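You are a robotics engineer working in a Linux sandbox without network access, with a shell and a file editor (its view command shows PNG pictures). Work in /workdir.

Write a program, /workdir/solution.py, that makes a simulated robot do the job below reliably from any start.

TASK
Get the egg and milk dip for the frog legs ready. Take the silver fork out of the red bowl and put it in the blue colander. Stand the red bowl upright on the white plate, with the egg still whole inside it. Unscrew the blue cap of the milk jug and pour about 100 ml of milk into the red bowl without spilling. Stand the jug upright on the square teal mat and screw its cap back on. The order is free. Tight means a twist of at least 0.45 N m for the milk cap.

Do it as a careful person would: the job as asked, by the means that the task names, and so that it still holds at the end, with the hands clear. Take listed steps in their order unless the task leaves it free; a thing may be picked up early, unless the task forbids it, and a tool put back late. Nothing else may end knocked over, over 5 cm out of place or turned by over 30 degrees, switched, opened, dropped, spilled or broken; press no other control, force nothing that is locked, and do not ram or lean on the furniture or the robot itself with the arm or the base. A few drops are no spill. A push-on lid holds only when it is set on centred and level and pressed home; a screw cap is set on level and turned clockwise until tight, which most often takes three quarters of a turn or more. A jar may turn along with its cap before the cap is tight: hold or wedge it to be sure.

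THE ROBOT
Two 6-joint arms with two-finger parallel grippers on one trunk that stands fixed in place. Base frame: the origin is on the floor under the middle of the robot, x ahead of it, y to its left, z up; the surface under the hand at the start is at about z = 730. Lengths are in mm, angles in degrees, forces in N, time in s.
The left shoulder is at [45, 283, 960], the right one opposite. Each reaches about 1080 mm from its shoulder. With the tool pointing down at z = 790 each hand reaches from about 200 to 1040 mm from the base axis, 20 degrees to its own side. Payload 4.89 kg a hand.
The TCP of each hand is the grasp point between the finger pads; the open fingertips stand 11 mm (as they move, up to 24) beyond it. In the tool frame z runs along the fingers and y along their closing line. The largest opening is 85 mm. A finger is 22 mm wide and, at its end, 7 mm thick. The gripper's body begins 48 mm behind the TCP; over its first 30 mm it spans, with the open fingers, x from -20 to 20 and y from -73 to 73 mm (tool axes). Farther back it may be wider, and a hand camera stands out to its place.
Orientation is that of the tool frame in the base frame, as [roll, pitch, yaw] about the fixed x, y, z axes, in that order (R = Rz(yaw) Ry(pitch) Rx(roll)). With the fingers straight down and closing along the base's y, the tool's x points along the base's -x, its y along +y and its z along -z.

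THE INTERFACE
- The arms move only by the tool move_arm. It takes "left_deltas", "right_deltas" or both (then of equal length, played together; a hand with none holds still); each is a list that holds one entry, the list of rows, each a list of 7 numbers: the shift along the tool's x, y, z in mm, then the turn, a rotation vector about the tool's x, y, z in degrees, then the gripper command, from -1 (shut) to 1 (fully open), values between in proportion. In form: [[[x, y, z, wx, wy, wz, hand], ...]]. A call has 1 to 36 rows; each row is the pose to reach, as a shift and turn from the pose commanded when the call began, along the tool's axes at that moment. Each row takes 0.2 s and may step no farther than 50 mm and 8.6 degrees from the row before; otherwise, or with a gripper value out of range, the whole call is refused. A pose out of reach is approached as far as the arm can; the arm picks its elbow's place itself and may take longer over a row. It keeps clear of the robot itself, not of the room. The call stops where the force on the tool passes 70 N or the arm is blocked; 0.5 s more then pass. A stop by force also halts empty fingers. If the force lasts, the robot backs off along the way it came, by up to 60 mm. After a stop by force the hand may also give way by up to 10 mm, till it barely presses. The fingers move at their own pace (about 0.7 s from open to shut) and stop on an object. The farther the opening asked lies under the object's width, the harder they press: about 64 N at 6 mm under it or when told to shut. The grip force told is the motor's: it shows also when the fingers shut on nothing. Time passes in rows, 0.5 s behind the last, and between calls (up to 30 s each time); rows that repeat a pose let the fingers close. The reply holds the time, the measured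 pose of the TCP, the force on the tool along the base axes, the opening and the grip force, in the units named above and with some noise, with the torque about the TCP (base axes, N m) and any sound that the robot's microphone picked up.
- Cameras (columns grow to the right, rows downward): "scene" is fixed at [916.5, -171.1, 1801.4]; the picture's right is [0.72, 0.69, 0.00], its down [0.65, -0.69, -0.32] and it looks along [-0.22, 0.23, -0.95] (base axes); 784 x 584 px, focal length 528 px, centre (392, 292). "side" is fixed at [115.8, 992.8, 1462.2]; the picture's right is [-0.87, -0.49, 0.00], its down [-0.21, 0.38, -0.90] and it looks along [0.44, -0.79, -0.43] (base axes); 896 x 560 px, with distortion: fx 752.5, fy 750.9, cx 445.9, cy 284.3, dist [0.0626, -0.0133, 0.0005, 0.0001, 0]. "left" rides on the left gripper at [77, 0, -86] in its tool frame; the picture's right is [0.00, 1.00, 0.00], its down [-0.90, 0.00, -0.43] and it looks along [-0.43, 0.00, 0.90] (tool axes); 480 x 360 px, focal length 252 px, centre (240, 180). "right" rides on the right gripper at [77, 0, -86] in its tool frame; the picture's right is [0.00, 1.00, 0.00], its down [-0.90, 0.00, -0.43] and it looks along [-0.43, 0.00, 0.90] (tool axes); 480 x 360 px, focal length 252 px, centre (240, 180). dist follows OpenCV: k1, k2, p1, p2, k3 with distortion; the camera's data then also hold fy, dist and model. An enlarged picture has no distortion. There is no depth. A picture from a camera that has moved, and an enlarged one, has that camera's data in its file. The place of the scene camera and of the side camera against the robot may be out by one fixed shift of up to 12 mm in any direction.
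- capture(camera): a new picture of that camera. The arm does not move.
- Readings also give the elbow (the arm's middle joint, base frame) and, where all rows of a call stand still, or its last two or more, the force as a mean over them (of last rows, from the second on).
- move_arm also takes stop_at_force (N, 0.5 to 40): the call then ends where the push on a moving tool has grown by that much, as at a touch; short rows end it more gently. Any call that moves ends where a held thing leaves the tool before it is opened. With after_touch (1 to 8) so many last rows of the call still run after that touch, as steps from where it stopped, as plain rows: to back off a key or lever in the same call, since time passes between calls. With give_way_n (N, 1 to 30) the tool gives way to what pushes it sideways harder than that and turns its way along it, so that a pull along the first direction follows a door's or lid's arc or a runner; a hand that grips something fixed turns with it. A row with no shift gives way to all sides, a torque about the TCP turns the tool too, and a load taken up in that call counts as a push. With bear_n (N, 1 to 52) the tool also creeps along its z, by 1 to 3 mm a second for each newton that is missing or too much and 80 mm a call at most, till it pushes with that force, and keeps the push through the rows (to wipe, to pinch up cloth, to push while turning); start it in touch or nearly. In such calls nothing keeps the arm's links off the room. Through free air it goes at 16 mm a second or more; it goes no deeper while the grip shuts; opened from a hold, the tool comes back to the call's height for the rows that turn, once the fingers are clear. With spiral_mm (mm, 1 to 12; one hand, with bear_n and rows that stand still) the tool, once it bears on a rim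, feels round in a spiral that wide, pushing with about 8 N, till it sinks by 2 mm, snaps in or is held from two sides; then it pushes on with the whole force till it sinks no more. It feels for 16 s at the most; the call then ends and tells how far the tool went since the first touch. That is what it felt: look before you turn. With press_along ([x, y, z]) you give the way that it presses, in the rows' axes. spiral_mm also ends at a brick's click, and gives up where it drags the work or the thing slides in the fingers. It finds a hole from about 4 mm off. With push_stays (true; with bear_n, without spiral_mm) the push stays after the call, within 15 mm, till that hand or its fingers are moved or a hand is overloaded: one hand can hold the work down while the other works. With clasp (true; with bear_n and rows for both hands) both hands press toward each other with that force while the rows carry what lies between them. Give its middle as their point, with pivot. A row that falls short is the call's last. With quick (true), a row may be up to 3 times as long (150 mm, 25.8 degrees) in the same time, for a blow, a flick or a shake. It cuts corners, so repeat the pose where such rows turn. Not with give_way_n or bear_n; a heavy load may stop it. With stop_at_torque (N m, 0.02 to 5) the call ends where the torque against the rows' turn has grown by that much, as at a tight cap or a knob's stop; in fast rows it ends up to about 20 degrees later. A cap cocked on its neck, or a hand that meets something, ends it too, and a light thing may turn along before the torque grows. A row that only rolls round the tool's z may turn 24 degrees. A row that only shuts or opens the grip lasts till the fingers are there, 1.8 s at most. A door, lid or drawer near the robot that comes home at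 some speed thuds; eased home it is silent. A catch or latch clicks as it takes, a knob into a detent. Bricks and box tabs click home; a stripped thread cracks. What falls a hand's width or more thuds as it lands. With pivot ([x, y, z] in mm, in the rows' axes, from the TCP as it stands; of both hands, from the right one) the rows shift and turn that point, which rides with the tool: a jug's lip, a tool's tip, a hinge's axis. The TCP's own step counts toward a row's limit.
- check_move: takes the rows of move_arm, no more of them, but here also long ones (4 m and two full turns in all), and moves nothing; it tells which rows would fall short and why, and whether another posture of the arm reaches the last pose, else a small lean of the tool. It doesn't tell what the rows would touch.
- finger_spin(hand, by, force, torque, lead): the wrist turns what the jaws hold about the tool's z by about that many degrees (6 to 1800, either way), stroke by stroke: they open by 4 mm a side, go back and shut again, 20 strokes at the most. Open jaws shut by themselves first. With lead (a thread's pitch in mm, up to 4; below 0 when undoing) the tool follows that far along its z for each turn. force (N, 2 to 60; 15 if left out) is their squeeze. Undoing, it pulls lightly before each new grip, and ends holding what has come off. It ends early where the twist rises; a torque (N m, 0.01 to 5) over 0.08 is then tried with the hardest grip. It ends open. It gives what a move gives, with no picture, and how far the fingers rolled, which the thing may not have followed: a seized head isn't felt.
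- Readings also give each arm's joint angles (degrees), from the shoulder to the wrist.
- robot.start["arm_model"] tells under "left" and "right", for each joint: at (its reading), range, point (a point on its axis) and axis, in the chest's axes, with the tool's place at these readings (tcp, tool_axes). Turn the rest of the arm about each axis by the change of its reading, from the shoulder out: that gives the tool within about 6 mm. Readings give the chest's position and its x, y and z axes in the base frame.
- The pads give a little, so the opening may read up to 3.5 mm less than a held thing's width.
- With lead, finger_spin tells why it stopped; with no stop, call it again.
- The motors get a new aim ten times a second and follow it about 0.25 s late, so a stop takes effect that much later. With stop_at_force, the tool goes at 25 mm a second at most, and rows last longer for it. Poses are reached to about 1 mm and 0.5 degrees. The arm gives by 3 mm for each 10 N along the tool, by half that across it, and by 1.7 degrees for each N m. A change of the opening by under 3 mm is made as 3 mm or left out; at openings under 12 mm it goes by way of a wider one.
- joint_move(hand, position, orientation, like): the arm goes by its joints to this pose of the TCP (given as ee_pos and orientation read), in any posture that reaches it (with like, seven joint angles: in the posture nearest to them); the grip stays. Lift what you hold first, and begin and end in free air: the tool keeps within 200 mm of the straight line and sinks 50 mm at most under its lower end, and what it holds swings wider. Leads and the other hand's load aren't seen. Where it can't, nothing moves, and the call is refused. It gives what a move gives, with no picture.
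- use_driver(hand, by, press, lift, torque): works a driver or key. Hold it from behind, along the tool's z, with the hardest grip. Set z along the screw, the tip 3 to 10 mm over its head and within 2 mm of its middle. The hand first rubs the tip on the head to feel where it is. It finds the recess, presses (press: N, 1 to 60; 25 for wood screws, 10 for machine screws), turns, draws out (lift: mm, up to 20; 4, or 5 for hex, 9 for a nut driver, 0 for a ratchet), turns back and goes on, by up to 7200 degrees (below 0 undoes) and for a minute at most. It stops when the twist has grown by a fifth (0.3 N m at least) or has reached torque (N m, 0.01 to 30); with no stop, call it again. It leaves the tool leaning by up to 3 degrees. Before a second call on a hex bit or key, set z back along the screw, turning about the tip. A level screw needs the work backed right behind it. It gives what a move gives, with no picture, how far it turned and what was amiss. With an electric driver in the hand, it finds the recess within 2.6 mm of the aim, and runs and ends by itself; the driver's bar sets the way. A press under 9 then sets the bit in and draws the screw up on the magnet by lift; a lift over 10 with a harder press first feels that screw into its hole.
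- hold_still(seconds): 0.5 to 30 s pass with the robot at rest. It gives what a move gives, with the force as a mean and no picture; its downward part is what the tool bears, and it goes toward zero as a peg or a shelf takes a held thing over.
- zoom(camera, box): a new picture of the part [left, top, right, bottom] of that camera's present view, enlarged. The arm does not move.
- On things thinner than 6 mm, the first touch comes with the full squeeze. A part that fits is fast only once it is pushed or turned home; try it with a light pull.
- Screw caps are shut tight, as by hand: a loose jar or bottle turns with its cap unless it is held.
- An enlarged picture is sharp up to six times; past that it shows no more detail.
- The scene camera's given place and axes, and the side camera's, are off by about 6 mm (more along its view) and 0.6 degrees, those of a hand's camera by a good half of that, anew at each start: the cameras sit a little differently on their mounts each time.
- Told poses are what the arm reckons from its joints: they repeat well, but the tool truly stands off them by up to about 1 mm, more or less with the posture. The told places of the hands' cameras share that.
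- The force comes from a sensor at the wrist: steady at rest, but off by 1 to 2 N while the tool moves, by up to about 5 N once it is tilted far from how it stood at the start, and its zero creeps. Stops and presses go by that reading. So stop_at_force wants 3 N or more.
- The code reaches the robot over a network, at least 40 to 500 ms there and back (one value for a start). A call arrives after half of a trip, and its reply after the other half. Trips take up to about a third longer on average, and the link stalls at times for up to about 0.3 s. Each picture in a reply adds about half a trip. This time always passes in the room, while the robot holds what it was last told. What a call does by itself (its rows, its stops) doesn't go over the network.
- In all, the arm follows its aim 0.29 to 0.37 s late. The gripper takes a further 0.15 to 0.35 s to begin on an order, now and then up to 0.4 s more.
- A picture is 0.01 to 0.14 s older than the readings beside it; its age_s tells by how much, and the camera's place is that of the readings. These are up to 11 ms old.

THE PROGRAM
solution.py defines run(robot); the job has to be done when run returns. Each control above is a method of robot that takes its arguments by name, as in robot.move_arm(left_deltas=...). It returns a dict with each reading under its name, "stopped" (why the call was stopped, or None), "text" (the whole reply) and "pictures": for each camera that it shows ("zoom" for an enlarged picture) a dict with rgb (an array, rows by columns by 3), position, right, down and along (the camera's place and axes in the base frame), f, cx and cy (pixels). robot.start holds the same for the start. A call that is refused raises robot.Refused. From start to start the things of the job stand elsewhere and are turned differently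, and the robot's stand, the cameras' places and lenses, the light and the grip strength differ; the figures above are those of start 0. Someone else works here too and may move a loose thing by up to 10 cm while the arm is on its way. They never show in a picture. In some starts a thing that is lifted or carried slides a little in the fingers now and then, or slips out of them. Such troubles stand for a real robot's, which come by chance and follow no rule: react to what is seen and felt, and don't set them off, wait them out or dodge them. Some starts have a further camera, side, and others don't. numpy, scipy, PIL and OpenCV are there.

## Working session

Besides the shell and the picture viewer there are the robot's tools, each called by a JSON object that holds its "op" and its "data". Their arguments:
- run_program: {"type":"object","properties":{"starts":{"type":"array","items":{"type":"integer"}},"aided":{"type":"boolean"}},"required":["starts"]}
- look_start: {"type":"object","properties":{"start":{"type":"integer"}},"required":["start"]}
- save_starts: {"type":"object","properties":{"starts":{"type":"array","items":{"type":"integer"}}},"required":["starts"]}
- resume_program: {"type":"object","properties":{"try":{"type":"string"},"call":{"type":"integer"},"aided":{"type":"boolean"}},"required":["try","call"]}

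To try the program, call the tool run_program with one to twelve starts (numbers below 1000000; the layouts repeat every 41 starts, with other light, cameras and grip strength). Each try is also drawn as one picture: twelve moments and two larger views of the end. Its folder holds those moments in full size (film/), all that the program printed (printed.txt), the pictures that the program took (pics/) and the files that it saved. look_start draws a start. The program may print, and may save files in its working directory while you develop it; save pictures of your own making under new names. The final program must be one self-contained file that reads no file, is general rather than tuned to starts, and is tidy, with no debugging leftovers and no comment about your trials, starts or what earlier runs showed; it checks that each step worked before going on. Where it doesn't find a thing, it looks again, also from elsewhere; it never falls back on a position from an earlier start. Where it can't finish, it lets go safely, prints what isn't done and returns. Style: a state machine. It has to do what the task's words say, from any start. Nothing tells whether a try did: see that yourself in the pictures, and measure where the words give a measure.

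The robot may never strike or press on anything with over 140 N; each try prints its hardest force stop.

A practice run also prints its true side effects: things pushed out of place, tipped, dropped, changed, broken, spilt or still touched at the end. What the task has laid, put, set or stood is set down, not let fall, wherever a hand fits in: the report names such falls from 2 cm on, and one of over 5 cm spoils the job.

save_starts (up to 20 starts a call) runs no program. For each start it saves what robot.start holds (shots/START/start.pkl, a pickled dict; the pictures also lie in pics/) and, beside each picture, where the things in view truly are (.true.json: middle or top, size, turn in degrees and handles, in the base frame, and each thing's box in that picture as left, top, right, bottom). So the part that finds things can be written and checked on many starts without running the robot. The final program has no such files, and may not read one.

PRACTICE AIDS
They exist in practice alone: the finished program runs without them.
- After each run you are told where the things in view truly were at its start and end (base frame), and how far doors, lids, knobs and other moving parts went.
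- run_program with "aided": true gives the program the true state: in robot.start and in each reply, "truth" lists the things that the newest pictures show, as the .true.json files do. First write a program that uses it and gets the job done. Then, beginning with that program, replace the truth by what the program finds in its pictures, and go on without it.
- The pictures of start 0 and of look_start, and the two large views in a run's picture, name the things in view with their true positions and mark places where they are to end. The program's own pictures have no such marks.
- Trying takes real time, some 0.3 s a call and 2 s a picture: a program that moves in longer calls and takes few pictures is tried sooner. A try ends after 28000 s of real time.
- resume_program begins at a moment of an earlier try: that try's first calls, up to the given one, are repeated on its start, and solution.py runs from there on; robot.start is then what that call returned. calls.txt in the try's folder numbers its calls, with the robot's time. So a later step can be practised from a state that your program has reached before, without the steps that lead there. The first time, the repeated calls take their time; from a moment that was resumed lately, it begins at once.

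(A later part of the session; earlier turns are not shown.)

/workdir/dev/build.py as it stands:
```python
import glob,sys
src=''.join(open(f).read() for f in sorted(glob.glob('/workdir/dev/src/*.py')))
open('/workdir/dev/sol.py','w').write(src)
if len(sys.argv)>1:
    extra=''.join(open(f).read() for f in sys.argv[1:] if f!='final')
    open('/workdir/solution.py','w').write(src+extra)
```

```bash
cd /workdir/dev; grep -ho "spin<[a-z_]*.*fingers rolled=[-0-9.]*" ../runs/02[012]_*/log.txt | sed 's/<run.* left p/ /; s/ F\[.*STOP//' | grep -v unscrew | cut -c1-130; cat weigh.py | tail -30; cat ../runs/021_start2/printed.txt ../runs/021_start82/printed.txt;  grep "spin" ../runs/022_start7/log.txt | cut -c1-900
```

```text
spin<screw_on [671, 117, 984] w61.9 g0.1 the twist at the wrist rose to the torque asked for fingers rolled=249.0
spin<screw_on [612, 30, 992] w62.4 g0.1 the twist at the wrist rose to the torque asked for fingers rolled=249.0
spin<screw_on [535, 185, 993] w62.8 g0.0 the twist at the wrist rose to the torque asked for fingers rolled=276.0
spin<screw_on [396, 161, 993] w62.4 g0.0 the twist at the wrist rose to the torque asked for fingers rolled=278.0
spin<screw_on [588, 150, 993] w62.4 g0.0 the twist at the wrist rose to the torque asked for fingers rolled=249.0
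spin<screw_on [620, 230, 983] w62.4 g0.0 the twist at the wrist rose to the torque asked for fingers rolled=275.0
spin<screw_on [426, 235, 994] w63.6 g0.1 the twist at the wrist rose to the torque asked for fingers rolled=250.0
spin<screw_on [436, 316, 994] w63.1 g0.1 the twist at the wrist rose to the torque asked for fingers rolled=276.0
spin<screw_on [581, 97, 983] w62.4 g0.0 the twist at the wrist rose to the torque asked for fingers rolled=405.0
spin<screw_on [523, 147, 990] w62.4 g0.1 the twist at the wrist rose to the torque asked for fingers rolled=275.0
spin<screw_on [531, -64, 994] w62.3 g0.0 the twist at the wrist rose to the torque asked for fingers rolled=251.0
spin<screw_on [414, 142, 990] w62.4 g0.1 the twist at the wrist rose to the torque asked for fingers rolled=249.0
spin<screw_on [371, 155, 984] w62.0 g0.1 the twist at the wrist rose to the torque asked for fingers rolled=253.0
spin<screw_on [574, 59, 994] w62.4 g0.1 the twist at the wrist rose to the torque asked for fingers rolled=250.0
spin<screw_on [413, 205, 987] w62.0 g0.0 the twist at the wrist rose to the torque asked for fingers rolled=250.0
spin<screw_on [716, 227, 994] w63.6 g0.1 the twist at the wrist rose to the torque asked for fingers rolled=254.0
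spin<screw_on [579, 95, 995] w62.6 g0.1 the twist at the wrist rose to the torque asked for fingers rolled=377.0
spin [414, 205, 992] w63.2 g0.1 the twist at the wrist rose to the torque asked for fingers rolled=250.0
    jug0 = j.locate(j.left, CAP).copy() if wanted else None
    j.run()
    if Goal.CAP not in j.done or not wanted:
        return
    print("last level", _log_extra[-1])
    L, R = j.left, j.right
    j.hold_jug()
    grip = j.over_cap(j.locate(L, CAP))
    L.travel(grip.back(85.0))
    L.reach(Pose(j.still_there(L, CAP) + CAP_GRIP * UP, grip.R), 62.0)
    L.grip(0.0)
    p0, ms = L.pose, [j.link.readings["left_moment"][2]]
    for a in (1, 2, 3, 4, 6, 8, 11, 15, 20):
        L.play([p0 @ Pose(np.zeros(3), turn(UP, -a))] * 2)
        ms.append(j.link.readings["left_moment"][2])
    print("undo torque", ms)
    L.go(p0, 60.0)
    L.let_go(65.0); L.go(L.pose.back(70.0)); R.let_go(47.0); R.go(R.pose.back(70.0))
    j.take_jug()
    scale = at_height(jug0 + [-283, 330, 0], 748)
    L.go(L.pose.moved(15 * UP), 80.0)
    L.go(L.putting(Pose(scale + 60 * UP, L.place.R)), 130.0)
    L.lower(Pose(scale, L.place.R), 3.0)
    L.let_go(70.0)
    L.go(L.pose.back(70.0))
    j.at[CAP] = scale
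    d = at_height(jug0 + [-356, 335, 0], 748)
    L.travel(j.vantage(L, d, 330.0, 55.0))
    v = L.zoom(d, 55.0)
    cv2.imwrite("scale.png", v.rgb[:, :, ::-1].astype(np.uint8))
Poured about 94 ml.
The dip is ready.
last level 400.0 tilt 84.0 level 21.4
undo torque [0.0, -0.28, -0.72, -0.83, -0.84, -0.83, -0.85, -0.73, -0.61, -0.43]
Poured about 96 ml.
The dip is ready.
last level 455.0 tilt 86.2 level 21.6
undo torque [0.02, -0.3, -0.61, -0.77, -0.79, -0.81, -0.81, -0.74, -0.59, -0.38]
8 t503.0 finger_spin  spin<run<<module><_run_code<_run_module_as_main left p[414, 205, 992] w63.2 g0.1 F[0.4, -0.4, -0.1] M[0.05, 0.05, -0.02] STOP the twist at the wrist rose to the torque asked for fingers rolled=250.0 || fingers rolled: 250.0 || strokes: 4
```

```bash
cd /workdir/dev; python3 build.py dbg.py; cat dry.py; time python3 dry.py 2>&1 | tail -45 | cut -c1-200
```

```text
"""kinematic dry run with perception stubbed by truth"""
import sys, time, sol
from sol import *
from common import load, truth
class Refused(Exception): pass
class Fake:
    Refused=Refused
    def __init__(s,S):
        s.start={k:v for k,v in S.items() if k!='pictures'}; s.P=S['pictures']; s.r=dict(s.start); s.n=0; s.job=None; s.worst={}; s.t=0
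    def pose(s,h): return Pose(np.array(s.r[h+'_ee_pos'],float),Rotation.from_euler('xyz',s.r[h+'_orientation'],degrees=True).as_matrix())
    def rep(s,**k): s.n+=1; s.t+=0.8; s.r['time']=s.t; return {**s.r,'stopped':None,**k}
    def capture(s,camera): return s.rep(pictures={camera:s.P[camera]})
    def zoom(s,camera,box): return s.rep(pictures={'zoom':s.P[camera]})
    def hold_still(s,seconds): s.t+=seconds; return s.rep()
    def finger_spin(s,hand,by,**k): return s.rep(**{'stopped':'come off' if by<0 else 'torque asked for','fingers rolled':250})
    def move_arm(s,left_deltas=None,right_deltas=None,stop_at_force=None):
        h='left' if left_deltas else 'right'; rows=(left_deltas or right_deltas)[0]; assert len(rows)<=36,len(rows)
        P0=s.pose(h); last=P0; j=s.job; arm=getattr(j,h); oth=j.left if h=='right' else j.right
        if stop_at_force and arm.load in (BOWL,JUG,CAP): rows=rows[:-5]
        for r in rows:
            P=P0@Pose(np.array(r[:3]),Rotation.from_rotvec(r[3:6],degrees=True).as_matrix()); d,a=last.gap(P); assert d<=50 and a<=8.6,(d,a)
            sl=arm.slack([last,P]); last=P; B=arm.balls(P); O=oth.balls(oth.pose)
            g={'slack':sl,'arms':between(B[:-2] if arm.load is None else arm.balls(P)[:34],O[:34]) if s.state in('UNSCREW','SCREW_ON') else between(B,O)}
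            for n,(f,rad,top) in s.clutter.items(): g[n]=beside(B,np.array([*f,0.]),rad,top)
            for k,v in g.items():
                if v<s.worst.get(k,(1e9,))[0]: s.worst[k]=(round(max(v,-999)),s.state,h)
        s.t+=0.2*len(rows)
        s.r[h+'_ee_pos']=P.p.tolist(); s.r[h+'_orientation']=Rotation.from_matrix(P.R).as_euler('xyz',degrees=True).tolist()
        w=(r[6]+1)*42.5; s.r[h+'_grip_width']=w if w>1 else s.want[h]
        return s.rep()
def dry(S,W,handle=-111,fork=85,verbose=False):
    f=Fake(S); f.want={}; f.state=''; o=W['jug']-[856,282,730]; o=o[:2]
    f.clutter={'towel':(o+[837,527],75,1050),'whisk':(o+[715,584],35,975),'timer':(o+[510,450],30,780),'crate':(o+[1170,60],200,965),'stove':(o+[810,-275],215,818)}
    class J(Job):
        def glance(s,cam,shape,within=25):
            s.link.call('capture',camera='scene')
            s.at[shape]=W[{BOWL:'bowl',PLATE:'plate',MAT:'mat',COLANDER:'col',CAP:'jug',MOUTH:'jug'}[shape]].copy(); return s.at[shape]
    def find_(view,shape,*a,**k): return Sighting(W[{BOWL:'bowl',PLATE:'plate',MAT:'mat',COLANDER:'col',CAP:'jug',MOUTH:'jug'}[shape]].copy(),0,1)
    sol.find=find_; sol.fit=lambda v,sh,foot,*a,**k:Sighting(foot,0,1); sol.calibrate=lambda v,p,z:(SAME,p[0],0)
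    W['h']=handle; W['f']=fork; sol.jug_in_fingers=lambda v,j:j; sol.handle_bearing=lambda v,ft:W['h']
    sol.fork_in_bowl=lambda v,b:slanted(b+67*heading(W['f'])+79*UP,W['f'],34); sol.egg_in_bowl=lambda v,b:b; sol.fork_in_colander=lambda v,c:SAME
    sol.milk_level=lambda v,b:(W.__setitem__('m',max(W.get('m',0),np.degrees(np.arccos(j.right.place.R[2,2]))-92)*1) or W['m']*3)
    j=J(f); f.job=j
    for arm in (j.left,j.right):
        def take(shape,place,width,arm=arm): f.want[arm.name]=width; Arm.take(arm,shape,place,width)
        def let_go(o,arm=arm):
            if arm.load is BOWL: W['bowl']=arm.place.p; W['f']+=arm.place.yaw
            if arm.load is JUG: W['jug']=at_height(arm.place.p,734); W['h']=arm.place.yaw
            Arm.let_go(arm,o)
        arm.take=take; arm.let_go=let_go
    for st in State:
        if st is not State.DONE:
            def wrapd(m=getattr(j,st.name.lower()),n=st.name):
                f.state=n; return m()
            setattr(j,st.name.lower(),wrapd)
    sol.print=lambda *a:print('     ',*a) if not a[0].startswith(('   t','Poured','The dip')) else None
    j.run(); return f
def world(s):
    T=truth(s); g=lambda n,z:at_height(T[n]['centre'],z)
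    return dict(bowl=g('red bowl',823),plate=g('dinner plate',730),mat=g('silicone trivet',730),col=g('colander',730),jug=g('milk jug',730))
if __name__=='__main__':
    for s in map(int,sys.argv[1:]) if len(sys.argv)>1 else range(41):
        t0=time.time(); f=dry(load(s),world(s)); print(s,f.n,round(f.t),{k:v for k,v in f.worst.items() if v[0]<(10 if k!='slack' else 0)},round(time.time()-t0))
0 269 496 {} 5
1 269 498 {} 4
2 269 493 {} 6
3 269 498 {} 5
4 267 492 {} 5
5 269 492 {} 5
6 267 489 {} 5
7 267 486 {} 5
8 270 500 {} 5
9 273 509 {} 5
10 269 496 {} 4
11 267 495 {} 7
12 272 506 {} 4
13 267 490 {} 6
14 269 497 {} 5
15 269 496 {} 5
16 269 501 {} 4
17 269 492 {} 6
18 270 502 {} 5
19 269 496 {} 4
20 269 490 {} 6
21 267 494 {} 4
22 269 496 {} 4
23 269 495 {} 4
24 267 495 {} 6
25 269 494 {} 5
26 269 495 {} 5
27 269 493 {} 5
28 269 498 {} 4
29 269 494 {} 4
30 267 489 {} 4
31 269 491 {} 6
32 269 498 {} 7
33 270 497 {} 6
34 269 493 {} 4
35 269 497 {} 4
36 269 496 {} 4
37 274 505 {} 4
38 269 502 {} 4
39 268 492 {} 5
40 269 492 {} 5
real	3m24.677s
user	2m54.179s
sys	0m0.765s
```

{"op": "run_program", "data": {"starts": [17,18,19,20,21,22,23,24,25,26,27,28]}}

```text
start 17: the program ran to its end; ended at 504 s after 252 calls; force stops 0; side effects: none; picture: runs/023_start17/film.png
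truly, at the start (base frame, mm): fork middle [844.0, -245.0, 877.0], turned 85.0 degrees; colander middle [820.0, 41.0, 780.0], turned -90.0 degrees; red bowl middle [857.0, -270.0, 861.0], turned -90.0 degrees; dinner plate middle [458.0, -256.0, 742.0], turned 86.0 degrees; milk jug middle [856.0, 232.0, 854.0], turned -66.0 degrees; silicone trivet middle [494.0, 245.0, 732.0], turned -104.0 degrees; milk cap middle [856.0, 232.0, 973.0], turned -66.0 degrees; dial middle [510.0, 400.0, 778.0], turned to 0.0 degrees (shut 0.0, open 355.0); kitchen timer middle [510.0, 400.0, 747.0], turned -90.0 degrees
truly, at the end (base frame, mm): fork middle [811.0, 40.0, 763.0], turned -166.0 degrees; colander middle [819.0, 40.0, 780.0], turned -90.0 degrees; red bowl middle [459.0, -256.0, 775.0], turned -89.0 degrees; dinner plate middle [458.0, -256.0, 742.0], turned 86.0 degrees; milk jug middle [498.0, 249.0, 858.0], turned -90.0 degrees; silicone trivet middle [493.0, 245.0, 732.0], turned -104.0 degrees; milk cap middle [498.0, 249.0, 977.0], turned -176.0 degrees; hot plate plug middle [500.0, -662.0, 812.0], turned 180.0 degrees; dial middle [510.0, 400.0, 778.0], turned to 0.0 degrees (shut 0.0, open 355.0); kitchen scale tare button middle [484.0, 515.0, 749.0], slid to -0.0 (shut 0.0, open 2.0); tongs middle [285.0, -415.0, 745.0], turned -90.0 degrees
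truly, parts that move: dial turns from 0 (shut) to 355 (open) degrees: 0 at the start, 0 to 0 on the way, 0 at the end; kitchen scale tare button slides from 0 (shut) to 2 (open) mm: -0 at the start, -0 to -0 on the way, -0 at the end; heat knob turns from 0 (shut) to 240 (open) degrees: 0 at the start, 0 to 0 on the way, 0 at the end
Poured about 98 ml.
The dip is ready.

start 18: the program ran to its end; ended at 511 s after 258 calls; force stops 0; side effects: none; picture: runs/023_start18/film.png
truly, at the start (base frame, mm): fork middle [845.0, -195.0, 877.0], turned 85.0 degrees; colander middle [820.0, 91.0, 780.0], turned -90.0 degrees; red bowl middle [857.0, -220.0, 861.0], turned -90.0 degrees; dinner plate middle [461.0, -89.0, 742.0], turned 15.0 degrees; milk jug middle [856.0, 282.0, 854.0], turned -66.0 degrees; silicone trivet middle [680.0, 433.0, 732.0], turned -2.0 degrees
truly, at the end (base frame, mm): fork middle [814.0, 91.0, 761.0], turned -166.0 degrees; colander middle [820.0, 90.0, 780.0], turned -89.0 degrees; red bowl middle [461.0, -88.0, 775.0], turned -86.0 degrees; dinner plate middle [461.0, -89.0, 742.0], turned 15.0 degrees; milk jug middle [685.0, 429.0, 858.0], turned -96.0 degrees; silicone trivet middle [680.0, 433.0, 732.0], turned -2.0 degrees; milk cap middle [685.0, 429.0, 977.0], turned 174.0 degrees; hot plate plug middle [500.0, -612.0, 812.0], turned -180.0 degrees; dial middle [510.0, 450.0, 778.0], turned to 0.0 degrees (shut 0.0, open 355.0); kitchen scale tare button middle [484.0, 565.0, 749.0], slid to -0.0 (shut 0.0, open 2.0)
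truly, parts that move: dial turns from 0 (shut) to 355 (open) degrees: 0 at the start, 0 to 0 on the way, 0 at the end; kitchen scale tare button slides from 0 (shut) to 2 (open) mm: -0 at the start, -0 to -0 on the way, -0 at the end; heat knob turns from 0 (shut) to 240 (open) degrees: 0 at the start, 0 to 0 on the way, 0 at the end
Poured about 102 ml.
The dip is ready.

start 19: the program ran to its end; ended at 557 s after 247 calls; force stops 0; side effects: none; picture: runs/023_start19/film.png
truly, at the start (base frame, mm): fork middle [845.0, -245.0, 877.0], turned 85.0 degrees; colander middle [820.0, 41.0, 780.0], turned -90.0 degrees; red bowl middle [857.0, -270.0, 861.0], turned -90.0 degrees; dinner plate middle [543.0, 78.0, 742.0], turned 7.0 degrees; milk jug middle [856.0, 232.0, 854.0], turned -66.0 degrees; silicone trivet middle [402.0, 285.0, 732.0], turned -173.0 degrees; milk cap middle [856.0, 232.0, 973.0], turned -66.0 degrees
truly, at the end (base frame, mm): fork middle [813.0, 42.0, 763.0], turned -168.0 degrees; colander middle [819.0, 39.0, 780.0], turned -89.0 degrees; red bowl middle [543.0, 78.0, 775.0], turned -89.0 degrees; dinner plate middle [543.0, 78.0, 742.0], turned 7.0 degrees; milk jug middle [408.0, 280.0, 858.0], turned -73.0 degrees; silicone trivet middle [402.0, 285.0, 732.0], turned -172.0 degrees; milk cap middle [408.0, 280.0, 977.0], turned -161.0 degrees; hot plate plug middle [500.0, -662.0, 812.0], turned -180.0 degrees; dial middle [510.0, 400.0, 778.0], turned to 0.0 degrees (shut 0.0, open 355.0); kitchen scale tare button middle [484.0, 515.0, 749.0], slid to -0.0 (shut 0.0, open 2.0); tongs middle [285.0, -415.0, 745.0], turned -90.0 degrees
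truly, parts that move: dial turns from 0 (shut) to 355 (open) degrees: 0 at the start, 0 to 0 on the way, 0 at the end; kitchen scale tare button slides from 0 (shut) to 2 (open) mm: -0 at the start, -0 to -0 on the way, -0 at the end; heat knob turns from 0 (shut) to 240 (open) degrees: 0 at the start, 0 to 0 on the way, 0 at the end
Poured about 94 ml.
The dip is ready.

start 20: the program ran to its end; ended at 538 s after 250 calls; force stops 0; side effects: none; picture: runs/023_start20/film.png
truly, at the start (base frame, mm): fork middle [845.0, -195.0, 877.0], turned 85.0 degrees; colander middle [820.0, 91.0, 780.0], turned -90.0 degrees; red bowl middle [857.0, -220.0, 861.0], turned -90.0 degrees; dinner plate middle [328.0, 0.0, 742.0], turned 84.0 degrees; milk jug middle [856.0, 282.0, 854.0], turned -66.0 degrees; silicone trivet middle [513.0, 274.0, 732.0], turned 139.0 degrees; milk cap middle [856.0, 282.0, 973.0], turned -66.0 degrees; dial middle [510.0, 450.0, 778.0], turned to 0.0 degrees (shut 0.0, open 355.0)
truly, at the end (base frame, mm): fork middle [816.0, 92.0, 762.0], turned -166.0 degrees; colander middle [819.0, 91.0, 780.0], turned -90.0 degrees; red bowl middle [328.0, 0.0, 775.0], turned -25.0 degrees; dinner plate middle [328.0, 0.0, 742.0], turned 84.0 degrees; milk jug middle [516.0, 272.0, 858.0], turned -77.0 degrees; silicone trivet middle [513.0, 274.0, 732.0], turned 139.0 degrees; milk cap middle [516.0, 272.0, 977.0], turned -167.0 degrees; hot plate plug middle [500.0, -612.0, 812.0], turned -180.0 degrees; dial middle [510.0, 450.0, 778.0], turned to 0.0 degrees (shut 0.0, open 355.0); kitchen scale tare button middle [484.0, 565.0, 749.0], slid to -0.0 (shut 0.0, open 2.0)
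truly, parts that move: dial turns from 0 (shut) to 355 (open) degrees: 0 at the start, 0 to 0 on the way, 0 at the end; kitchen scale tare button slides from 0 (shut) to 2 (open) mm: -0 at the start, -0 to -0 on the way, -0 at the end; heat knob turns from 0 (shut) to 240 (open) degrees: 0 at the start, 0 to 0 on the way, 0 at the end
Poured about 100 ml.
The dip is ready.

start 21: the program ran to its end; ended at 572 s after 275 calls; force stops 0; side effects: none; picture: runs/023_start21/film.png
truly, at the start (base frame, mm): fork middle [844.0, -295.0, 877.0], turned 85.0 degrees; colander middle [820.0, -9.0, 780.0], turned -90.0 degrees; red bowl middle [857.0, -320.0, 861.0], turned -90.0 degrees; dinner plate middle [372.0, -88.0, 742.0], turned 30.0 degrees; milk jug middle [856.0, 182.0, 854.0], turned -66.0 degrees; silicone trivet middle [705.0, 204.0, 732.0], turned 0.0 degrees; cast iron skillet middle [857.0, -279.0, 844.0], turned 73.0 degrees; egg middle [886.0, -319.0, 849.0], turned 172.0 degrees; hot plate middle [770.0, -375.0, 774.0], turned -90.0 degrees; heat knob middle [585.0, -490.0, 772.0], turned to 0.0 degrees (shut 0.0, open 240.0)
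truly, at the end (base frame, mm): fork middle [811.0, -9.0, 762.0], turned -166.0 degrees; colander middle [818.0, -10.0, 780.0], turned -91.0 degrees; red bowl middle [372.0, -86.0, 775.0], turned -92.0 degrees; dinner plate middle [372.0, -88.0, 742.0], turned 30.0 degrees; milk jug middle [701.0, 207.0, 858.0], turned -98.0 degrees; silicone trivet middle [705.0, 204.0, 732.0], turned 0.0 degrees; hot plate plug middle [500.0, -712.0, 812.0], turned 180.0 degrees; tongs middle [285.0, -465.0, 745.0], turned -90.0 degrees; kitchen scale tare button middle [484.0, 465.0, 749.0], slid to -0.0 (shut 0.0, open 2.0)
truly, parts that move: heat knob turns from 0 (shut) to 240 (open) degrees: 0 at the start, 0 to 0 on the way, 0 at the end; kitchen scale tare button slides from 0 (shut) to 2 (open) mm: -0 at the start, -0 to -0 on the way, -0 at the end; dial turns from 0 (shut) to 355 (open) degrees: 0 at the start, 0 to 0 on the way, 0 at the end
Poured about 98 ml.
RETURN_JUG: the jug came to rest -10 mm off the mat
RETURN_JUG: the jug came to rest -10 mm off the mat
RETURN_JUG: the jug came to rest -10 mm off the mat
RETURN_JUG: the jug came to rest -10 mm off the mat
RETURN_JUG: the jug came to rest -11 mm off the mat
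Not done: the jug on the mat, the cap tight again

start 22: the program ran to its end; ended at 577 s after 246 calls; force stops 0; side effects: none; picture: runs/023_start22/film.png
truly, at the start (base frame, mm): fork middle [944.0, -195.0, 877.0], turned 85.0 degrees; colander middle [920.0, 91.0, 780.0], turned -90.0 degrees; red bowl middle [957.0, -220.0, 861.0], turned -90.0 degrees; dinner plate middle [550.0, -208.0, 742.0], turned -2.0 degrees; milk jug middle [956.0, 282.0, 854.0], turned -66.0 degrees; silicone trivet middle [693.0, 159.0, 732.0], turned 175.0 degrees; dial middle [610.0, 450.0, 778.0], turned to 0.0 degrees (shut 0.0, open 355.0); milk cap middle [956.0, 282.0, 973.0], turned -66.0 degrees
truly, at the end (base frame, mm): fork middle [913.0, 92.0, 761.0], turned -165.0 degrees; colander middle [918.0, 90.0, 780.0], turned -89.0 degrees; red bowl middle [549.0, -208.0, 775.0], turned -86.0 degrees; dinner plate middle [550.0, -208.0, 742.0], turned -2.0 degrees; milk jug middle [694.0, 154.0, 858.0], turned -104.0 degrees; silicone trivet middle [693.0, 159.0, 732.0], turned 175.0 degrees; hot plate plug middle [600.0, -612.0, 812.0], turned 180.0 degrees
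truly, parts that move: dial turns from 0 (shut) to 355 (open) degrees: 0 at the start, 0 to 0 on the way, 0 at the end; heat knob turns from 0 (shut) to 240 (open) degrees: 0 at the start, 0 to 0 on the way, 0 at the end
Poured about 98 ml.
The dip is ready.

start 23: the program ran to its end; ended at 555 s after 260 calls; force stops 0; side effects: none; picture: runs/023_start23/film.png
truly, at the start (base frame, mm): fork middle [844.0, -345.0, 877.0], turned 85.0 degrees; colander middle [820.0, -59.0, 780.0], turned -90.0 degrees; red bowl middle [857.0, -370.0, 861.0], turned -90.0 degrees; dinner plate middle [465.0, -248.0, 742.0], turned 170.0 degrees; milk jug middle [856.0, 132.0, 854.0], turned -66.0 degrees; silicone trivet middle [424.0, 9.0, 732.0], turned 99.0 degrees
truly, at the end (base frame, mm): fork middle [813.0, -58.0, 761.0], turned -165.0 degrees; colander middle [819.0, -59.0, 780.0], turned -89.0 degrees; red bowl middle [464.0, -247.0, 775.0], turned -95.0 degrees; dinner plate middle [465.0, -248.0, 742.0], turned 170.0 degrees; milk jug middle [430.0, 5.0, 858.0], turned -105.0 degrees; silicone trivet middle [424.0, 8.0, 732.0], turned 99.0 degrees; tongs middle [285.0, -515.0, 745.0], turned -90.0 degrees; kitchen scale tare button middle [484.0, 415.0, 749.0], slid to -0.0 (shut 0.0, open 2.0)
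truly, parts that move: dial turns from 0 (shut) to 355 (open) degrees: 0 at the start, 0 to 0 on the way, 0 at the end; kitchen scale tare button slides from 0 (shut) to 2 (open) mm: -0 at the start, -0 to -0 on the way, -0 at the end; heat knob turns from 0 (shut) to 240 (open) degrees: 0 at the start, 0 to 0 on the way, 0 at the end
Poured about 100 ml.
The dip is ready.

start 24: the program ran to its end; ended at 596 s after 279 calls; force stops 0; side effects: none; picture: runs/023_start24/film.png
truly, at the start (base frame, mm): fork middle [844.0, -245.0, 877.0], turned 85.0 degrees; colander middle [820.0, 41.0, 780.0], turned -90.0 degrees; red bowl middle [857.0, -270.0, 861.0], turned -90.0 degrees; dinner plate middle [402.0, -122.0, 742.0], turned -65.0 degrees; milk jug middle [856.0, 232.0, 854.0], turned -66.0 degrees; silicone trivet middle [359.0, 139.0, 732.0], turned 19.0 degrees; milk cap middle [856.0, 232.0, 973.0], turned -66.0 degrees; paper towel roll middle [838.0, 477.0, 880.0], turned -90.0 degrees; dial middle [510.0, 400.0, 778.0], turned to 0.0 degrees (shut 0.0, open 355.0); standing whisk middle [715.0, 534.0, 851.0], turned -90.0 degrees; kitchen timer middle [510.0, 400.0, 747.0], turned -90.0 degrees
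truly, at the end (base frame, mm): fork middle [806.0, 39.0, 764.0], turned -167.0 degrees; colander middle [817.0, 40.0, 780.0], turned -90.0 degrees; red bowl middle [402.0, -120.0, 775.0], turned -89.0 degrees; dinner plate middle [402.0, -122.0, 742.0], turned -65.0 degrees; milk jug middle [361.0, 142.0, 858.0], turned -71.0 degrees; silicone trivet middle [359.0, 139.0, 732.0], turned 19.0 degrees; hot plate plug middle [500.0, -662.0, 812.0], turned 180.0 degrees; milk cap middle [361.0, 142.0, 977.0], turned -166.0 degrees; dial middle [510.0, 400.0, 778.0], turned to 0.0 degrees (shut 0.0, open 355.0); kitchen scale tare button middle [484.0, 515.0, 749.0], slid to -0.0 (shut 0.0, open 2.0); tongs middle [285.0, -415.0, 745.0], turned -90.0 degrees
truly, parts that move: dial turns from 0 (shut) to 355 (open) degrees: 0 at the start, 0 to 0 on the way, 0 at the end; kitchen scale tare button slides from 0 (shut) to 2 (open) mm: -0 at the start, -0 to -0 on the way, -0 at the end; heat knob turns from 0 (shut) to 240 (open) degrees: 0 at the start, 0 to 0 on the way, 0 at the end
STAND_JUG: the milk jug slipped out of the fingers
Poured about 104 ml.
The dip is ready.

start 25: the program ran to its end; ended at 510 s after 246 calls; force stops 0; side effects: none; picture: runs/023_start25/film.png
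truly, at the start (base frame, mm): fork middle [845.0, -195.0, 877.0], turned 85.0 degrees; colander middle [820.0, 91.0, 780.0], turned -90.0 degrees; red bowl middle [857.0, -220.0, 861.0], turned -90.0 degrees; dinner plate middle [386.0, -44.0, 742.0], turned -100.0 degrees; milk jug middle [856.0, 282.0, 854.0], turned -66.0 degrees; silicone trivet middle [518.0, 222.0, 732.0], turned 11.0 degrees; milk cap middle [856.0, 282.0, 973.0], turned -66.0 degrees
truly, at the end (base frame, mm): fork middle [809.0, 90.0, 763.0], turned -166.0 degrees; colander middle [820.0, 91.0, 780.0], turned -90.0 degrees; red bowl middle [386.0, -45.0, 775.0], turned -87.0 degrees; dinner plate middle [386.0, -44.0, 742.0], turned -100.0 degrees; milk jug middle [517.0, 218.0, 858.0], turned -92.0 degrees; silicone trivet middle [518.0, 222.0, 732.0], turned 11.0 degrees; milk cap middle [517.0, 218.0, 977.0], turned 180.0 degrees; hot plate plug middle [500.0, -612.0, 812.0], turned -180.0 degrees; dial middle [510.0, 450.0, 778.0], turned to 0.0 degrees (shut 0.0, open 355.0); kitchen scale tare button middle [484.0, 565.0, 749.0], slid to -0.0 (shut 0.0, open 2.0)
truly, parts that move: dial turns from 0 (shut) to 355 (open) degrees: 0 at the start, 0 to 0 on the way, 0 at the end; kitchen scale tare button slides from 0 (shut) to 2 (open) mm: -0 at the start, -0 to -0 on the way, -0 at the end; heat knob turns from 0 (shut) to 240 (open) degrees: 0 at the start, 0 to 0 on the way, 0 at the end
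Poured about 98 ml.
The dip is ready.

start 26: the program ran to its end; ended at 519 s after 252 calls; force stops 0; side effects: none; picture: runs/023_start26/film.png
truly, at the start (base frame, mm): fork middle [845.0, -345.0, 877.0], turned 85.0 degrees; colander middle [820.0, -59.0, 780.0], turned -90.0 degrees; red bowl middle [857.0, -370.0, 861.0], turned -90.0 degrees; dinner plate middle [463.0, -226.0, 742.0], turned -107.0 degrees; milk jug middle [856.0, 132.0, 854.0], turned -66.0 degrees; silicone trivet middle [593.0, 50.0, 732.0], turned -36.0 degrees; dial middle [510.0, 300.0, 778.0], turned to 0.0 degrees (shut 0.0, open 355.0); milk cap middle [856.0, 132.0, 973.0], turned -66.0 degrees
truly, at the end (base frame, mm): fork middle [813.0, -59.0, 761.0], turned -166.0 degrees; colander middle [819.0, -60.0, 780.0], turned -90.0 degrees; red bowl middle [462.0, -223.0, 775.0], turned -96.0 degrees; dinner plate middle [463.0, -226.0, 742.0], turned -107.0 degrees; milk jug middle [599.0, 45.0, 858.0], turned -109.0 degrees; silicone trivet middle [593.0, 50.0, 732.0], turned -36.0 degrees; tongs middle [285.0, -515.0, 745.0], turned -90.0 degrees; hot plate plug middle [500.0, -762.0, 812.0], turned -180.0 degrees; kitchen scale tare button middle [484.0, 415.0, 749.0], slid to -0.0 (shut 0.0, open 2.0)
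truly, parts that move: dial turns from 0 (shut) to 355 (open) degrees: 0 at the start, 0 to 0 on the way, 0 at the end; kitchen scale tare button slides from 0 (shut) to 2 (open) mm: -0 at the start, -0 to -0 on the way, -0 at the end; heat knob turns from 0 (shut) to 240 (open) degrees: 0 at the start, 0 to 0 on the way, 0 at the end
Poured about 98 ml.
The dip is ready.

start 27: the program ran to its end; ended at 528 s after 249 calls; force stops 0; side effects: none; picture: runs/023_start27/film.png
truly, at the start (base frame, mm): fork middle [844.0, -245.0, 877.0], turned 85.0 degrees; colander middle [820.0, 41.0, 780.0], turned -90.0 degrees; red bowl middle [857.0, -270.0, 861.0], turned -90.0 degrees; dinner plate middle [472.0, -136.0, 742.0], turned 174.0 degrees; milk jug middle [856.0, 232.0, 854.0], turned -66.0 degrees; silicone trivet middle [407.0, 112.0, 732.0], turned 148.0 degrees; milk cap middle [856.0, 232.0, 973.0], turned -66.0 degrees
truly, at the end (base frame, mm): fork middle [814.0, 40.0, 762.0], turned -164.0 degrees; colander middle [819.0, 41.0, 780.0], turned -90.0 degrees; red bowl middle [472.0, -135.0, 775.0], turned -89.0 degrees; dinner plate middle [472.0, -136.0, 742.0], turned 174.0 degrees; milk jug middle [402.0, 107.0, 858.0], turned -77.0 degrees; silicone trivet middle [406.0, 112.0, 732.0], turned 148.0 degrees; hot plate plug middle [500.0, -662.0, 812.0], turned 180.0 degrees; dial middle [510.0, 400.0, 778.0], turned to 0.0 degrees (shut 0.0, open 355.0); kitchen scale tare button middle [484.0, 515.0, 749.0], slid to -0.0 (shut 0.0, open 2.0); tongs middle [285.0, -415.0, 745.0], turned -90.0 degrees
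truly, parts that move: dial turns from 0 (shut) to 355 (open) degrees: 0 at the start, 0 to 0 on the way, 0 at the end; kitchen scale tare button slides from 0 (shut) to 2 (open) mm: -0 at the start, -0 to -0 on the way, -0 at the end; heat knob turns from 0 (shut) to 240 (open) degrees: 0 at the start, 0 to 0 on the way, 0 at the end
Poured about 106 ml.
The dip is ready.

start 28: the program ran to its end; ended at 582 s after 269 calls; force stops 0; side effects: none; picture: runs/023_start28/film.png
truly, at the start (base frame, mm): fork middle [944.0, -245.0, 877.0], turned 85.0 degrees; colander middle [920.0, 41.0, 780.0], turned -90.0 degrees; red bowl middle [957.0, -270.0, 861.0], turned -90.0 degrees; dinner plate middle [473.0, -103.0, 742.0], turned -176.0 degrees; milk jug middle [956.0, 232.0, 854.0], turned -66.0 degrees; silicone trivet middle [649.0, 97.0, 732.0], turned 71.0 degrees; dial middle [610.0, 400.0, 778.0], turned to 0.0 degrees (shut 0.0, open 355.0); milk cap middle [956.0, 232.0, 973.0], turned -66.0 degrees; kitchen timer middle [610.0, 400.0, 747.0], turned -90.0 degrees
truly, at the end (base frame, mm): fork middle [907.0, 39.0, 763.0], turned -165.0 degrees; colander middle [920.0, 41.0, 780.0], turned -89.0 degrees; red bowl middle [472.0, -102.0, 775.0], turned -89.0 degrees; dinner plate middle [473.0, -103.0, 742.0], turned -176.0 degrees; milk jug middle [651.0, 95.0, 858.0], turned -110.0 degrees; silicone trivet middle [649.0, 97.0, 732.0], turned 71.0 degrees; tongs middle [385.0, -415.0, 745.0], turned -90.0 degrees
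truly, parts that move: dial turns from 0 (shut) to 355 (open) degrees: 0 at the start, 0 to 0 on the way, 0 at the end; heat knob turns from 0 (shut) to 240 (open) degrees: 0 at the start, 0 to 0 on the way, 0 at the end
TAKE_JUG: the milk jug slipped out of the fingers
Poured about 98 ml.
The dip is ready.
```

```bash
cd /workdir/dev; grep -h "jug in fingers" ../runs/023_*/seen.txt | cut -c1-80; grep -n "" ../runs/023_start21/seen.txt | tail -24 | cut -d: -f2-; ./lg 023_start21 196 228 190;  ./lg 023_start21 262 280 190
```

```text
149 jug in fingers [4. 0.] [ 0.  0. -4.]
214 jug in fingers [16.5  4.5] [14.7  0.  -7.3]
150 jug in fingers [9.7 3. ] [-9.7  0.  -1.1]
221 jug in fingers [9.9 3. ] [-9.5 -0.   2.9]
149 jug in fingers [0. 0.] [0. 0. 0.]
210 jug in fingers [0. 0.] [0. 0. 0.]
149 jug in fingers [8. 0.] [ 0.  0. -8.]
212 jug in fingers [0. 0.] [0. 0. 0.]
149 jug in fingers [14.2  1.5] [  5.1   0.  -13.2]
211 jug in fingers [4.9 1.5] [-4.7  0.   1.4]
222 jug in fingers [0. 0.] [0. 0. 0.]
233 jug in fingers [0. 0.] [0. 0. 0.]
244 jug in fingers [0. 0.] [0. 0. 0.]
255 jug in fingers [0. 0.] [0. 0. 0.]
151 jug in fingers [0. 0.] [0. 0. 0.]
208 jug in fingers [4. 0.] [-0. -0.  4.]
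149 jug in fingers [4.9 1.5] [ 4.8 -0.  -1.2]
222 jug in fingers [0. 0.] [0. 0. 0.]
166 jug in fingers [4.9 1.5] [ 4.8  0.  -1.2]
242 jug in fingers [16.2  4.5] [-13.8   0.    8.5]
150 jug in fingers [4. 0.] [-0. -0. -4.]
209 jug in fingers [4. 0.] [0. 0. 4.]
149 jug in fingers [0. 0.] [0. 0. 0.]
214 jug in fingers [7.2 1.5] [ 4.9  0.  -5.2]
149 jug in fingers [5.5 1.5] [-4.9  0.  -2.6]
211 jug in fingers [0. 0.] [0. 0. 0.]
163 jug in fingers [4. 0.] [ 0.  0. -4.]
232 jug in fingers [21.  6.] [-18.3   0.   10.2]
124 left jug's cap [704.4, 206.1, 732.3] -> [704.5, 206.1, 732.3] 
127 left jug's cap [704.5, 206.1, 732.3] -> [704.3, 206.1, 732.9] 
131 left jug's cap [704.3, 206.1, 732.9] -> [704.2, 206.2, 732.5] 
133 left jug's cap [704.2, 206.2, 732.5] -> [704.2, 205.8, 732.6] 
141 left jug's mouth [704.2, 205.8, 732.6] -> [700.9, 207.1, 732.6] 
143 scene red bowl [372.0, -85.7, 734.6] -> None 
147 left red bowl [372.0, -85.7, 734.6] -> [372.6, -87.7, 735.3] 
149 jug in fingers [14.2  1.5] [  5.1   0.  -13.2]
150 left red bowl [372.6, -87.7, 735.3] -> [372.0, -87.3, 736.3] 
204 scene teal mat [704.9, 204.0, 730.0] -> [704.1, 204.8, 730.0] 
209 left teal mat [704.9, 204.0, 730.0] -> [704.7, 203.3, 730.0] 
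211 jug in fingers [4.9 1.5] [-4.7  0.   1.4]
215 scene teal mat [704.7, 203.3, 730.0] -> [704.2, 204.9, 730.0] 
220 left teal mat [704.7, 203.3, 730.0] -> [704.8, 203.6, 730.0] 
222 jug in fingers [0. 0.] [0. 0. 0.]
226 scene teal mat [704.8, 203.6, 730.0] -> [704.2, 204.8, 730.0] 
231 left teal mat [704.8, 203.6, 730.0] -> [704.8, 203.4, 730.0] 
233 jug in fingers [0. 0.] [0. 0. 0.]
237 scene teal mat [704.8, 203.4, 730.0] -> [704.1, 204.8, 730.0] 
242 left teal mat [704.8, 203.4, 730.0] -> [704.5, 203.5, 730.0] 
244 jug in fingers [0. 0.] [0. 0. 0.]
248 scene teal mat [704.5, 203.5, 730.0] -> [704.2, 204.8, 730.0] 
253 left teal mat [704.5, 203.5, 730.0] -> [704.7, 203.6, 730.0] 
255 jug in fingers [0. 0.] [0. 0. 0.]
196 t384.7 zoom left <gauge<dose<pour<run
197 t386.0 <dose<pour R[341, -142, 935] w15.7 g69.3 F[-2.0, -0.7, -1.9] M[0.24, -0.32, 0.15]
198 t386.0 zoom left <gauge<dose<pour<run
199 t388.4 <follow<tip<dose<pour R[335, -152, 937] w15.7 g68.5 F[-1.4, -0.3, -1.9] M[0.25, -0.27, 0.1]
200 t393.2 hold_still  wait<dose<pour
201 t393.2 zoom left <gauge<dose<pour<run
202 t396.9 <follow<tip<pour R[322, -174, 982] w15.7 g68.5 F[0.1, 0.2, -2.8] M[0.15, -0.1, 0.02]
203 t401.1 <follow<travel<pour L[362, 520, 1170] w42.4 g64.2 F[-0.3, -0.5, -0.3] M[0.08, -0.06, 0.01]
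204 t401.1 zoom scene zoom<glance<_glance2<was_moved<return_jug<run
205 t404.0 <carry_jug<return_jug R[322, -174, 1052] w15.7 g68.9 F[-0.2, 0.0, -2.9] M[0.13, -0.12, 0.03]
206 t410.2 <follow<carry_jug<return_jug R[661, 172, 1049] w15.7 g68.6 F[2.2, -1.3, -4.9] M[0.23, 0.12, 0.21]
207 t412.8 <return_jug R[661, 173, 976] w15.7 g68.7 F[2.1, -0.9, -5.0] M[0.21, 0.11, 0.2]
208 t416.0 <follow<travel<mat_under<return_jug L[546, 222, 1092] w42.4 g64.4 F[0.2, 0.0, 1.2] M[0.04, 0.13, -0.02]
209 t416.0 zoom left <glance<_glance2<mat_under<return_jug
210 t416.0 capture right look<regard_jug<return_jug
211 t416.0 capture left look<regard_jug<return_jug
212 t419.7 <lower<set_jug_down<return_jug R[661, 172, 960] w15.7 g68.2 F[2.7, -1.1, -4.3] M[0.2, 0.22, 0.22]
213 t424.3 <feel<lower<set_jug_down<return_jug R[662, 172, 921] w15.7 g68.5 F[2.6, -0.8, -4.9] M[0.21, 0.18, 0.21]
214 t427.5 <follow<travel<return_jug L[361, 520, 1171] w42.4 g64.3 F[-0.1, -0.6, -0.1] M[0.1, -0.04, -0.01]
215 t427.5 zoom scene zoom<glance<_glance2<was_moved<return_jug<run
216 t431.4 <carry_jug<return_jug R[662, 172, 1050] w15.7 g69.0 F[2.2, -0.9, -5.2] M[0.22, 0.09, 0.17]
217 t433.2 <follow<carry_jug<return_jug R[661, 173, 1049] w15.7 g68.8 F[2.4, -0.7, -5.2] M[0.22, 0.1, 0.16]
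218 t435.7 <return_jug R[661, 172, 978] w15.7 g68.4 F[2.5, -0.6, -4.7] M[0.18, 0.16, 0.18]
219 t438.9 <follow<travel<mat_under<return_jug L[546, 223, 1094] w42.4 g63.8 F[0.1, 0.2, 1.0] M[0.01, 0.09, -0.03]
220 t438.9 zoom left <glance<_glance2<mat_under<return_jug
221 t438.9 capture right look<regard_jug<return_jug
222 t438.9 capture left look<regard_jug<return_jug
223 t442.8 <lower<set_jug_down<return_jug R[661, 172, 960] w15.7 g68.6 F[2.2, -0.7, -4.7] M[0.2, 0.12, 0.19]
224 t447.3 <feel<lower<set_jug_down<return_jug R[661, 173, 922] w15.7 g68.8 F[2.4, -0.6, -4.7] M[0.18, 0.16, 0.16]
225 t450.5 <follow<travel<return_jug L[360, 520, 1170] w42.4 g63.1 F[0.3, -0.2, -0.5] M[0.02, 0.03, 0.01]
226 t450.5 zoom scene zoom<glance<_glance2<was_moved<return_jug<run
227 t454.3 <carry_jug<return_jug R[660, 174, 1050] w15.7 g68.6 F[2.1, -1.0, -5.6] M[0.25, 0.04, 0.15]
228 t456.1 <follow<carry_jug<return_jug R[662, 172, 1050] w15.7 g69.1 F[2.2, -0.5, -5.2] M[0.2, 0.08, 0.15]
262 t530.0 <feel<lower<give_up R[660, 176, 921] w15.7 g68.1 F[2.1, -0.6, -4.9] M[0.19, 0.11, 0.16]
263 t531.9 <grip<let_go<give_up R[660, 176, 920] w35.5 g0.1 F[2.3, -0.6, -2.5] M[0.28, -0.01, 0.18]
264 t534.3 <give_up R[629, 155, 953] w35.5 g0.0 F[2.9, -0.8, -2.8] M[0.34, 0.01, 0.2]
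265 t536.4 <follow<travel<give_up R[629, 154, 1090] w84.8 g0.1 F[2.4, -0.9, -2.6] M[0.31, -0.01, 0.18]
266 t541.2 <follow<travel<give_up R[360, -519, 1171] w84.8 g0.0 F[0.5, 0.7, -0.5] M[-0.09, 0.08, 0.02]
267 t547.2 <follow<travel<give_up L[623, 216, 1091] w41.9 g59.9 F[-0.2, -0.1, 0.8] M[-0.01, 0.03, -0.01]
268 t553.2 <follow<travel<give_up L[700, 208, 1090] w41.9 g59.8 F[-0.6, -0.3, -0.3] M[0.03, -0.09, 0.01]
269 t555.3 <follow<travel<give_up L[701, 207, 1041] w41.9 g59.5 F[0.0, -0.5, -0.2] M[0.06, 0.0, 0.02]
270 t557.1 <lower<give_up L[701, 208, 1028] w41.9 g59.6 F[0.0, -0.4, -0.2] M[0.06, -0.02, 0.02]
271 t561.5 <feel<lower<give_up L[701, 207, 991] w41.9 g59.4 F[0.2, -0.4, -0.1] M[0.05, 0.0, 0.02]
272 t563.2 <grip<let_go<give_up L[700, 208, 991] w62.4 g0.1 F[0.1, -0.3, 0.2] M[0.03, -0.01, 0.01]
273 t565.6 <give_up L[700, 207, 1041] w62.4 g0.1 F[0.2, -0.2, -0.4] M[0.03, 0.03, 0.0]
274 t567.6 <follow<travel<give_up L[700, 207, 1090] w85.1 g0.1 F[-0.1, -0.4, -0.3] M[0.05, -0.04, -0.01]
275 t572.4 <follow<travel<give_up L[361, 521, 1170] w85.1 g0.2 F[-0.1, -0.4, -0.6] M[0.06, -0.02, 0.0]
```

```bash
cd /workdir/dev; for r in 24 28; do n=$(grep -n "left the tool" ../runs/023_start$r/log.txt | cut -d: -f1 | head -1); ./lg 023_start$r $((n-5)) $((n+3)) 260; echo; done; grep -h "take<take_jug" ../runs/02[013]_*/log.txt | sed 's/.*left p//' | awk '{print $4,$5}' | tr '\n' ';'; grep MOVED ../runs/023_*/seen.txt
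```

```text
108 t247.1 <feel<reach<take_jug L[850, 234, 988] w70.4 g0.1 F[-0.2, -0.2, -0.1] M[0.06, -0.02, 0.08]
109 t250.0 <grip<take<take_jug L[850, 233, 989] w42.8 g66.2 F[-0.2, -0.9, -0.3] M[0.12, -0.03, 0.08]
110 t253.0 <take_jug L[850, 234, 1049] w42.8 g66.2 F[-0.7, -0.1, -4.7] M[0.04, -0.1, 0.05]
111 t253.0 zoom scene zoom<glance<_glance2<was_moved<stand_jug<run
112 t255.5 <stand_jug L[851, 233, 1047] w42.8 g66.0 F[-0.1, 0.1, -4.4] M[0.02, -0.01, 0.02]
113 t258.6 <follow<stand_jug L[642, 195, 1048] w0.0 g17.0 F[-0.4, -0.3, -0.5] M[0.08, -0.07, 0.06] STOP row 12 (left hand): the held thing left the tool; the commanded pose is now the measured one
114 t260.7 <grip<let_go<recover L[642, 195, 1048] w40.0 g0.1 F[-0.1, 0.2, -0.7] M[0.01, -0.05, 0.04]
115 t263.3 <recover L[625, 197, 1095] w40.0 g0.1 F[-0.4, -0.6, -1.1] M[0.11, -0.11, 0.07]
116 t267.0 <follow<travel<recover L[360, 520, 1170] w85.2 g0.1 F[0.1, -0.7, -0.8] M[0.11, 0.01, -0.02]

104 t238.8 <follow<travel<take_jug L[919, 234, 1068] w85.3 g0.0 F[-0.9, -1.6, -0.8] M[0.18, -0.16, 0.09]
105 t238.8 zoom left <glance<_glance2<still_there<take_jug
106 t241.3 <reach<take_jug L[930, 234, 1040] w70.5 g0.2 F[-0.8, -1.2, -0.9] M[0.12, -0.15, 0.07]
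107 t244.8 <feel<reach<take_jug L[949, 232, 988] w70.5 g0.1 F[0.1, -1.0, -0.3] M[0.08, -0.03, 0.06]
108 t247.5 <grip<take<take_jug L[949, 232, 989] w42.9 g64.1 F[-0.4, -1.1, 2.4] M[0.08, -0.15, 0.06]
109 t249.8 <take_jug L[948, 232, 1047] w20.9 g2.1 F[-0.9, -0.9, -0.6] M[0.07, -0.15, 0.05] STOP row 9 (left hand): the held thing left the tool; the commanded pose is now the measured one
110 t251.9 <grip<let_go<recover L[948, 232, 1046] w40.0 g0.0 F[-0.7, -1.2, -1.0] M[0.12, -0.14, 0.06]
111 t254.4 <recover L[932, 232, 1094] w40.0 g0.0 F[0.1, -1.3, -1.3] M[0.15, -0.08, 0.05]
112 t259.1 <follow<travel<recover L[359, 520, 1171] w85.3 g0.0 F[-0.7, -0.1, -0.7] M[0.03, -0.09, -0.01]

w42.8 g68.1;w42.8 g67.3;w42.5 g67.7;w42.9 g58.7;w42.8 g60.5;w42.8 g60.7;w42.8 g59.1;w42.8 g58.5;w42.9 g57.5;w42.9 g58.0;w42.9 g59.1;w42.5 g59.3;w42.8 g57.9;w42.8 g54.8;w42.8 g55.6;w42.9 g56.0;w42.9 g56.5;w42.9 g49.5;w42.9 g50.7;w42.8 g62.9;w42.7 g59.8;w42.8 g61.4;w42.9 g59.5;w42.9 g58.7;w42.8 g54.5;w42.8 g62.1;w42.7 g59.8;w42.7 g58.9;w42.7 g53.1;w42.9 g59.7;w42.9 g56.0;w42.9 g51.3;w42.9 g67.8;w42.9 g66.7;w42.7 g54.0;w42.8 g66.2;w42.8 g64.8;w42.9 g60.6;w42.8 g48.4;w42.9 g50.7;w42.9 g64.1;w42.9 g63.4;../runs/023_start17/seen.txt:9 left teal mat [497.0, 263.1, 730.0] -> [493.8, 250.3, 730.0] MOVED 13
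../runs/023_start17/seen.txt:28 scene teal mat [494.2, 246.0, 730.0] -> [498.2, 262.8, 730.0] MOVED 17
../runs/023_start17/seen.txt:46 scene white plate [457.6, -255.6, 730.0] -> [456.8, -241.9, 730.0] MOVED 14
../runs/023_start17/seen.txt:74 right blue colander [822.9, 54.8, 730.0] -> [818.8, 40.9, 730.0] MOVED 15
../runs/023_start17/seen.txt:102 left jug's cap [864.8, 244.8, 730.0] -> [856.7, 232.8, 730.5] MOVED 14
../runs/023_start19/seen.txt:9 left teal mat [402.4, 267.5, 730.0] -> [396.9, 288.1, 730.0] MOVED 21
../runs/023_start19/seen.txt:28 scene teal mat [402.3, 284.7, 730.0] -> [402.4, 267.5, 730.0] MOVED 17
../runs/023_start19/seen.txt:31 right white plate [544.1, 63.0, 730.0] -> [542.9, 80.7, 730.0] MOVED 18
../runs/023_start19/seen.txt:46 scene white plate [542.8, 77.4, 730.0] -> [543.9, 63.1, 730.0] MOVED 14
../runs/023_start19/seen.txt:102 left jug's cap [854.5, 217.3, 730.0] -> [856.4, 231.6, 730.8] MOVED 14
../runs/023_start20/seen.txt:9 left teal mat [521.2, 259.9, 730.0] -> [518.2, 273.7, 730.0] MOVED 14
../runs/023_start20/seen.txt:28 scene teal mat [512.8, 273.9, 730.0] -> [521.2, 259.8, 730.0] MOVED 16
../runs/023_start20/seen.txt:46 scene white plate [328.3, 0.0, 730.0] -> [333.6, -10.8, 730.0] MOVED 12
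../runs/023_start20/seen.txt:49 right red bowl [857.2, -235.4, 830.0] -> [857.3, -220.5, 823.3] MOVED 15
../runs/023_start20/seen.txt:74 right blue colander [824.4, 75.8, 730.0] -> [819.8, 90.5, 730.0] MOVED 15
../runs/023_start20/seen.txt:102 left jug's cap [862.5, 265.5, 730.0] -> [856.2, 281.8, 730.0] MOVED 17
../runs/023_start21/seen.txt:46 scene white plate [371.8, -87.9, 730.0] -> [369.3, -99.8, 730.0] MOVED 12
../runs/023_start22/seen.txt:9 left teal mat [701.5, 183.4, 730.0] -> [691.4, 158.9, 730.0] MOVED 26
../runs/023_start22/seen.txt:28 scene teal mat [692.7, 159.1, 730.0] -> [701.6, 183.3, 730.0] MOVED 26
../runs/023_start22/seen.txt:31 right white plate [559.2, -182.2, 730.0] -> [552.4, -206.6, 730.0] MOVED 25
../runs/023_start22/seen.txt:46 scene white plate [549.6, -207.6, 730.0] -> [558.9, -182.1, 730.0] MOVED 27
../runs/023_start22/seen.txt:49 right red bowl [963.2, -195.9, 827.7] -> [956.8, -220.0, 822.4] MOVED 25
../runs/023_start22/seen.txt:75 right blue colander [925.9, 115.6, 730.0] -> [919.1, 91.1, 730.0] MOVED 25
../runs/023_start22/seen.txt:104 left jug's cap [964.4, 303.2, 730.0] -> [956.3, 280.8, 730.0] MOVED 24
../runs/023_start23/seen.txt:31 right white plate [467.2, -239.4, 730.0] -> [465.3, -252.7, 730.0] MOVED 13
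../runs/023_start27/seen.txt:9 left teal mat [404.3, 127.4, 730.0] -> [401.5, 114.7, 730.0] MOVED 13
../runs/023_start27/seen.txt:28 scene teal mat [406.6, 112.4, 730.0] -> [404.5, 127.5, 730.0] MOVED 15
../runs/023_start27/seen.txt:31 right white plate [467.6, -121.8, 730.0] -> [475.6, -137.1, 730.0] MOVED 17
../runs/023_start27/seen.txt:46 scene white plate [472.2, -135.1, 730.0] -> [467.3, -121.7, 730.0] MOVED 14
../runs/023_start27/seen.txt:49 right red bowl [851.2, -258.3, 832.5] -> [857.4, -268.9, 823.4] MOVED 12
../runs/023_start27/seen.txt:74 right blue colander [815.8, 53.5, 730.0] -> [819.4, 41.8, 730.0] MOVED 12
../runs/023_start28/seen.txt:31 right white plate [482.7, -96.4, 730.0] -> [471.9, -105.5, 730.0] MOVED 14
../runs/023_start28/seen.txt:46 scene white plate [472.1, -103.1, 730.0] -> [482.5, -96.4, 730.0] MOVED 12
```

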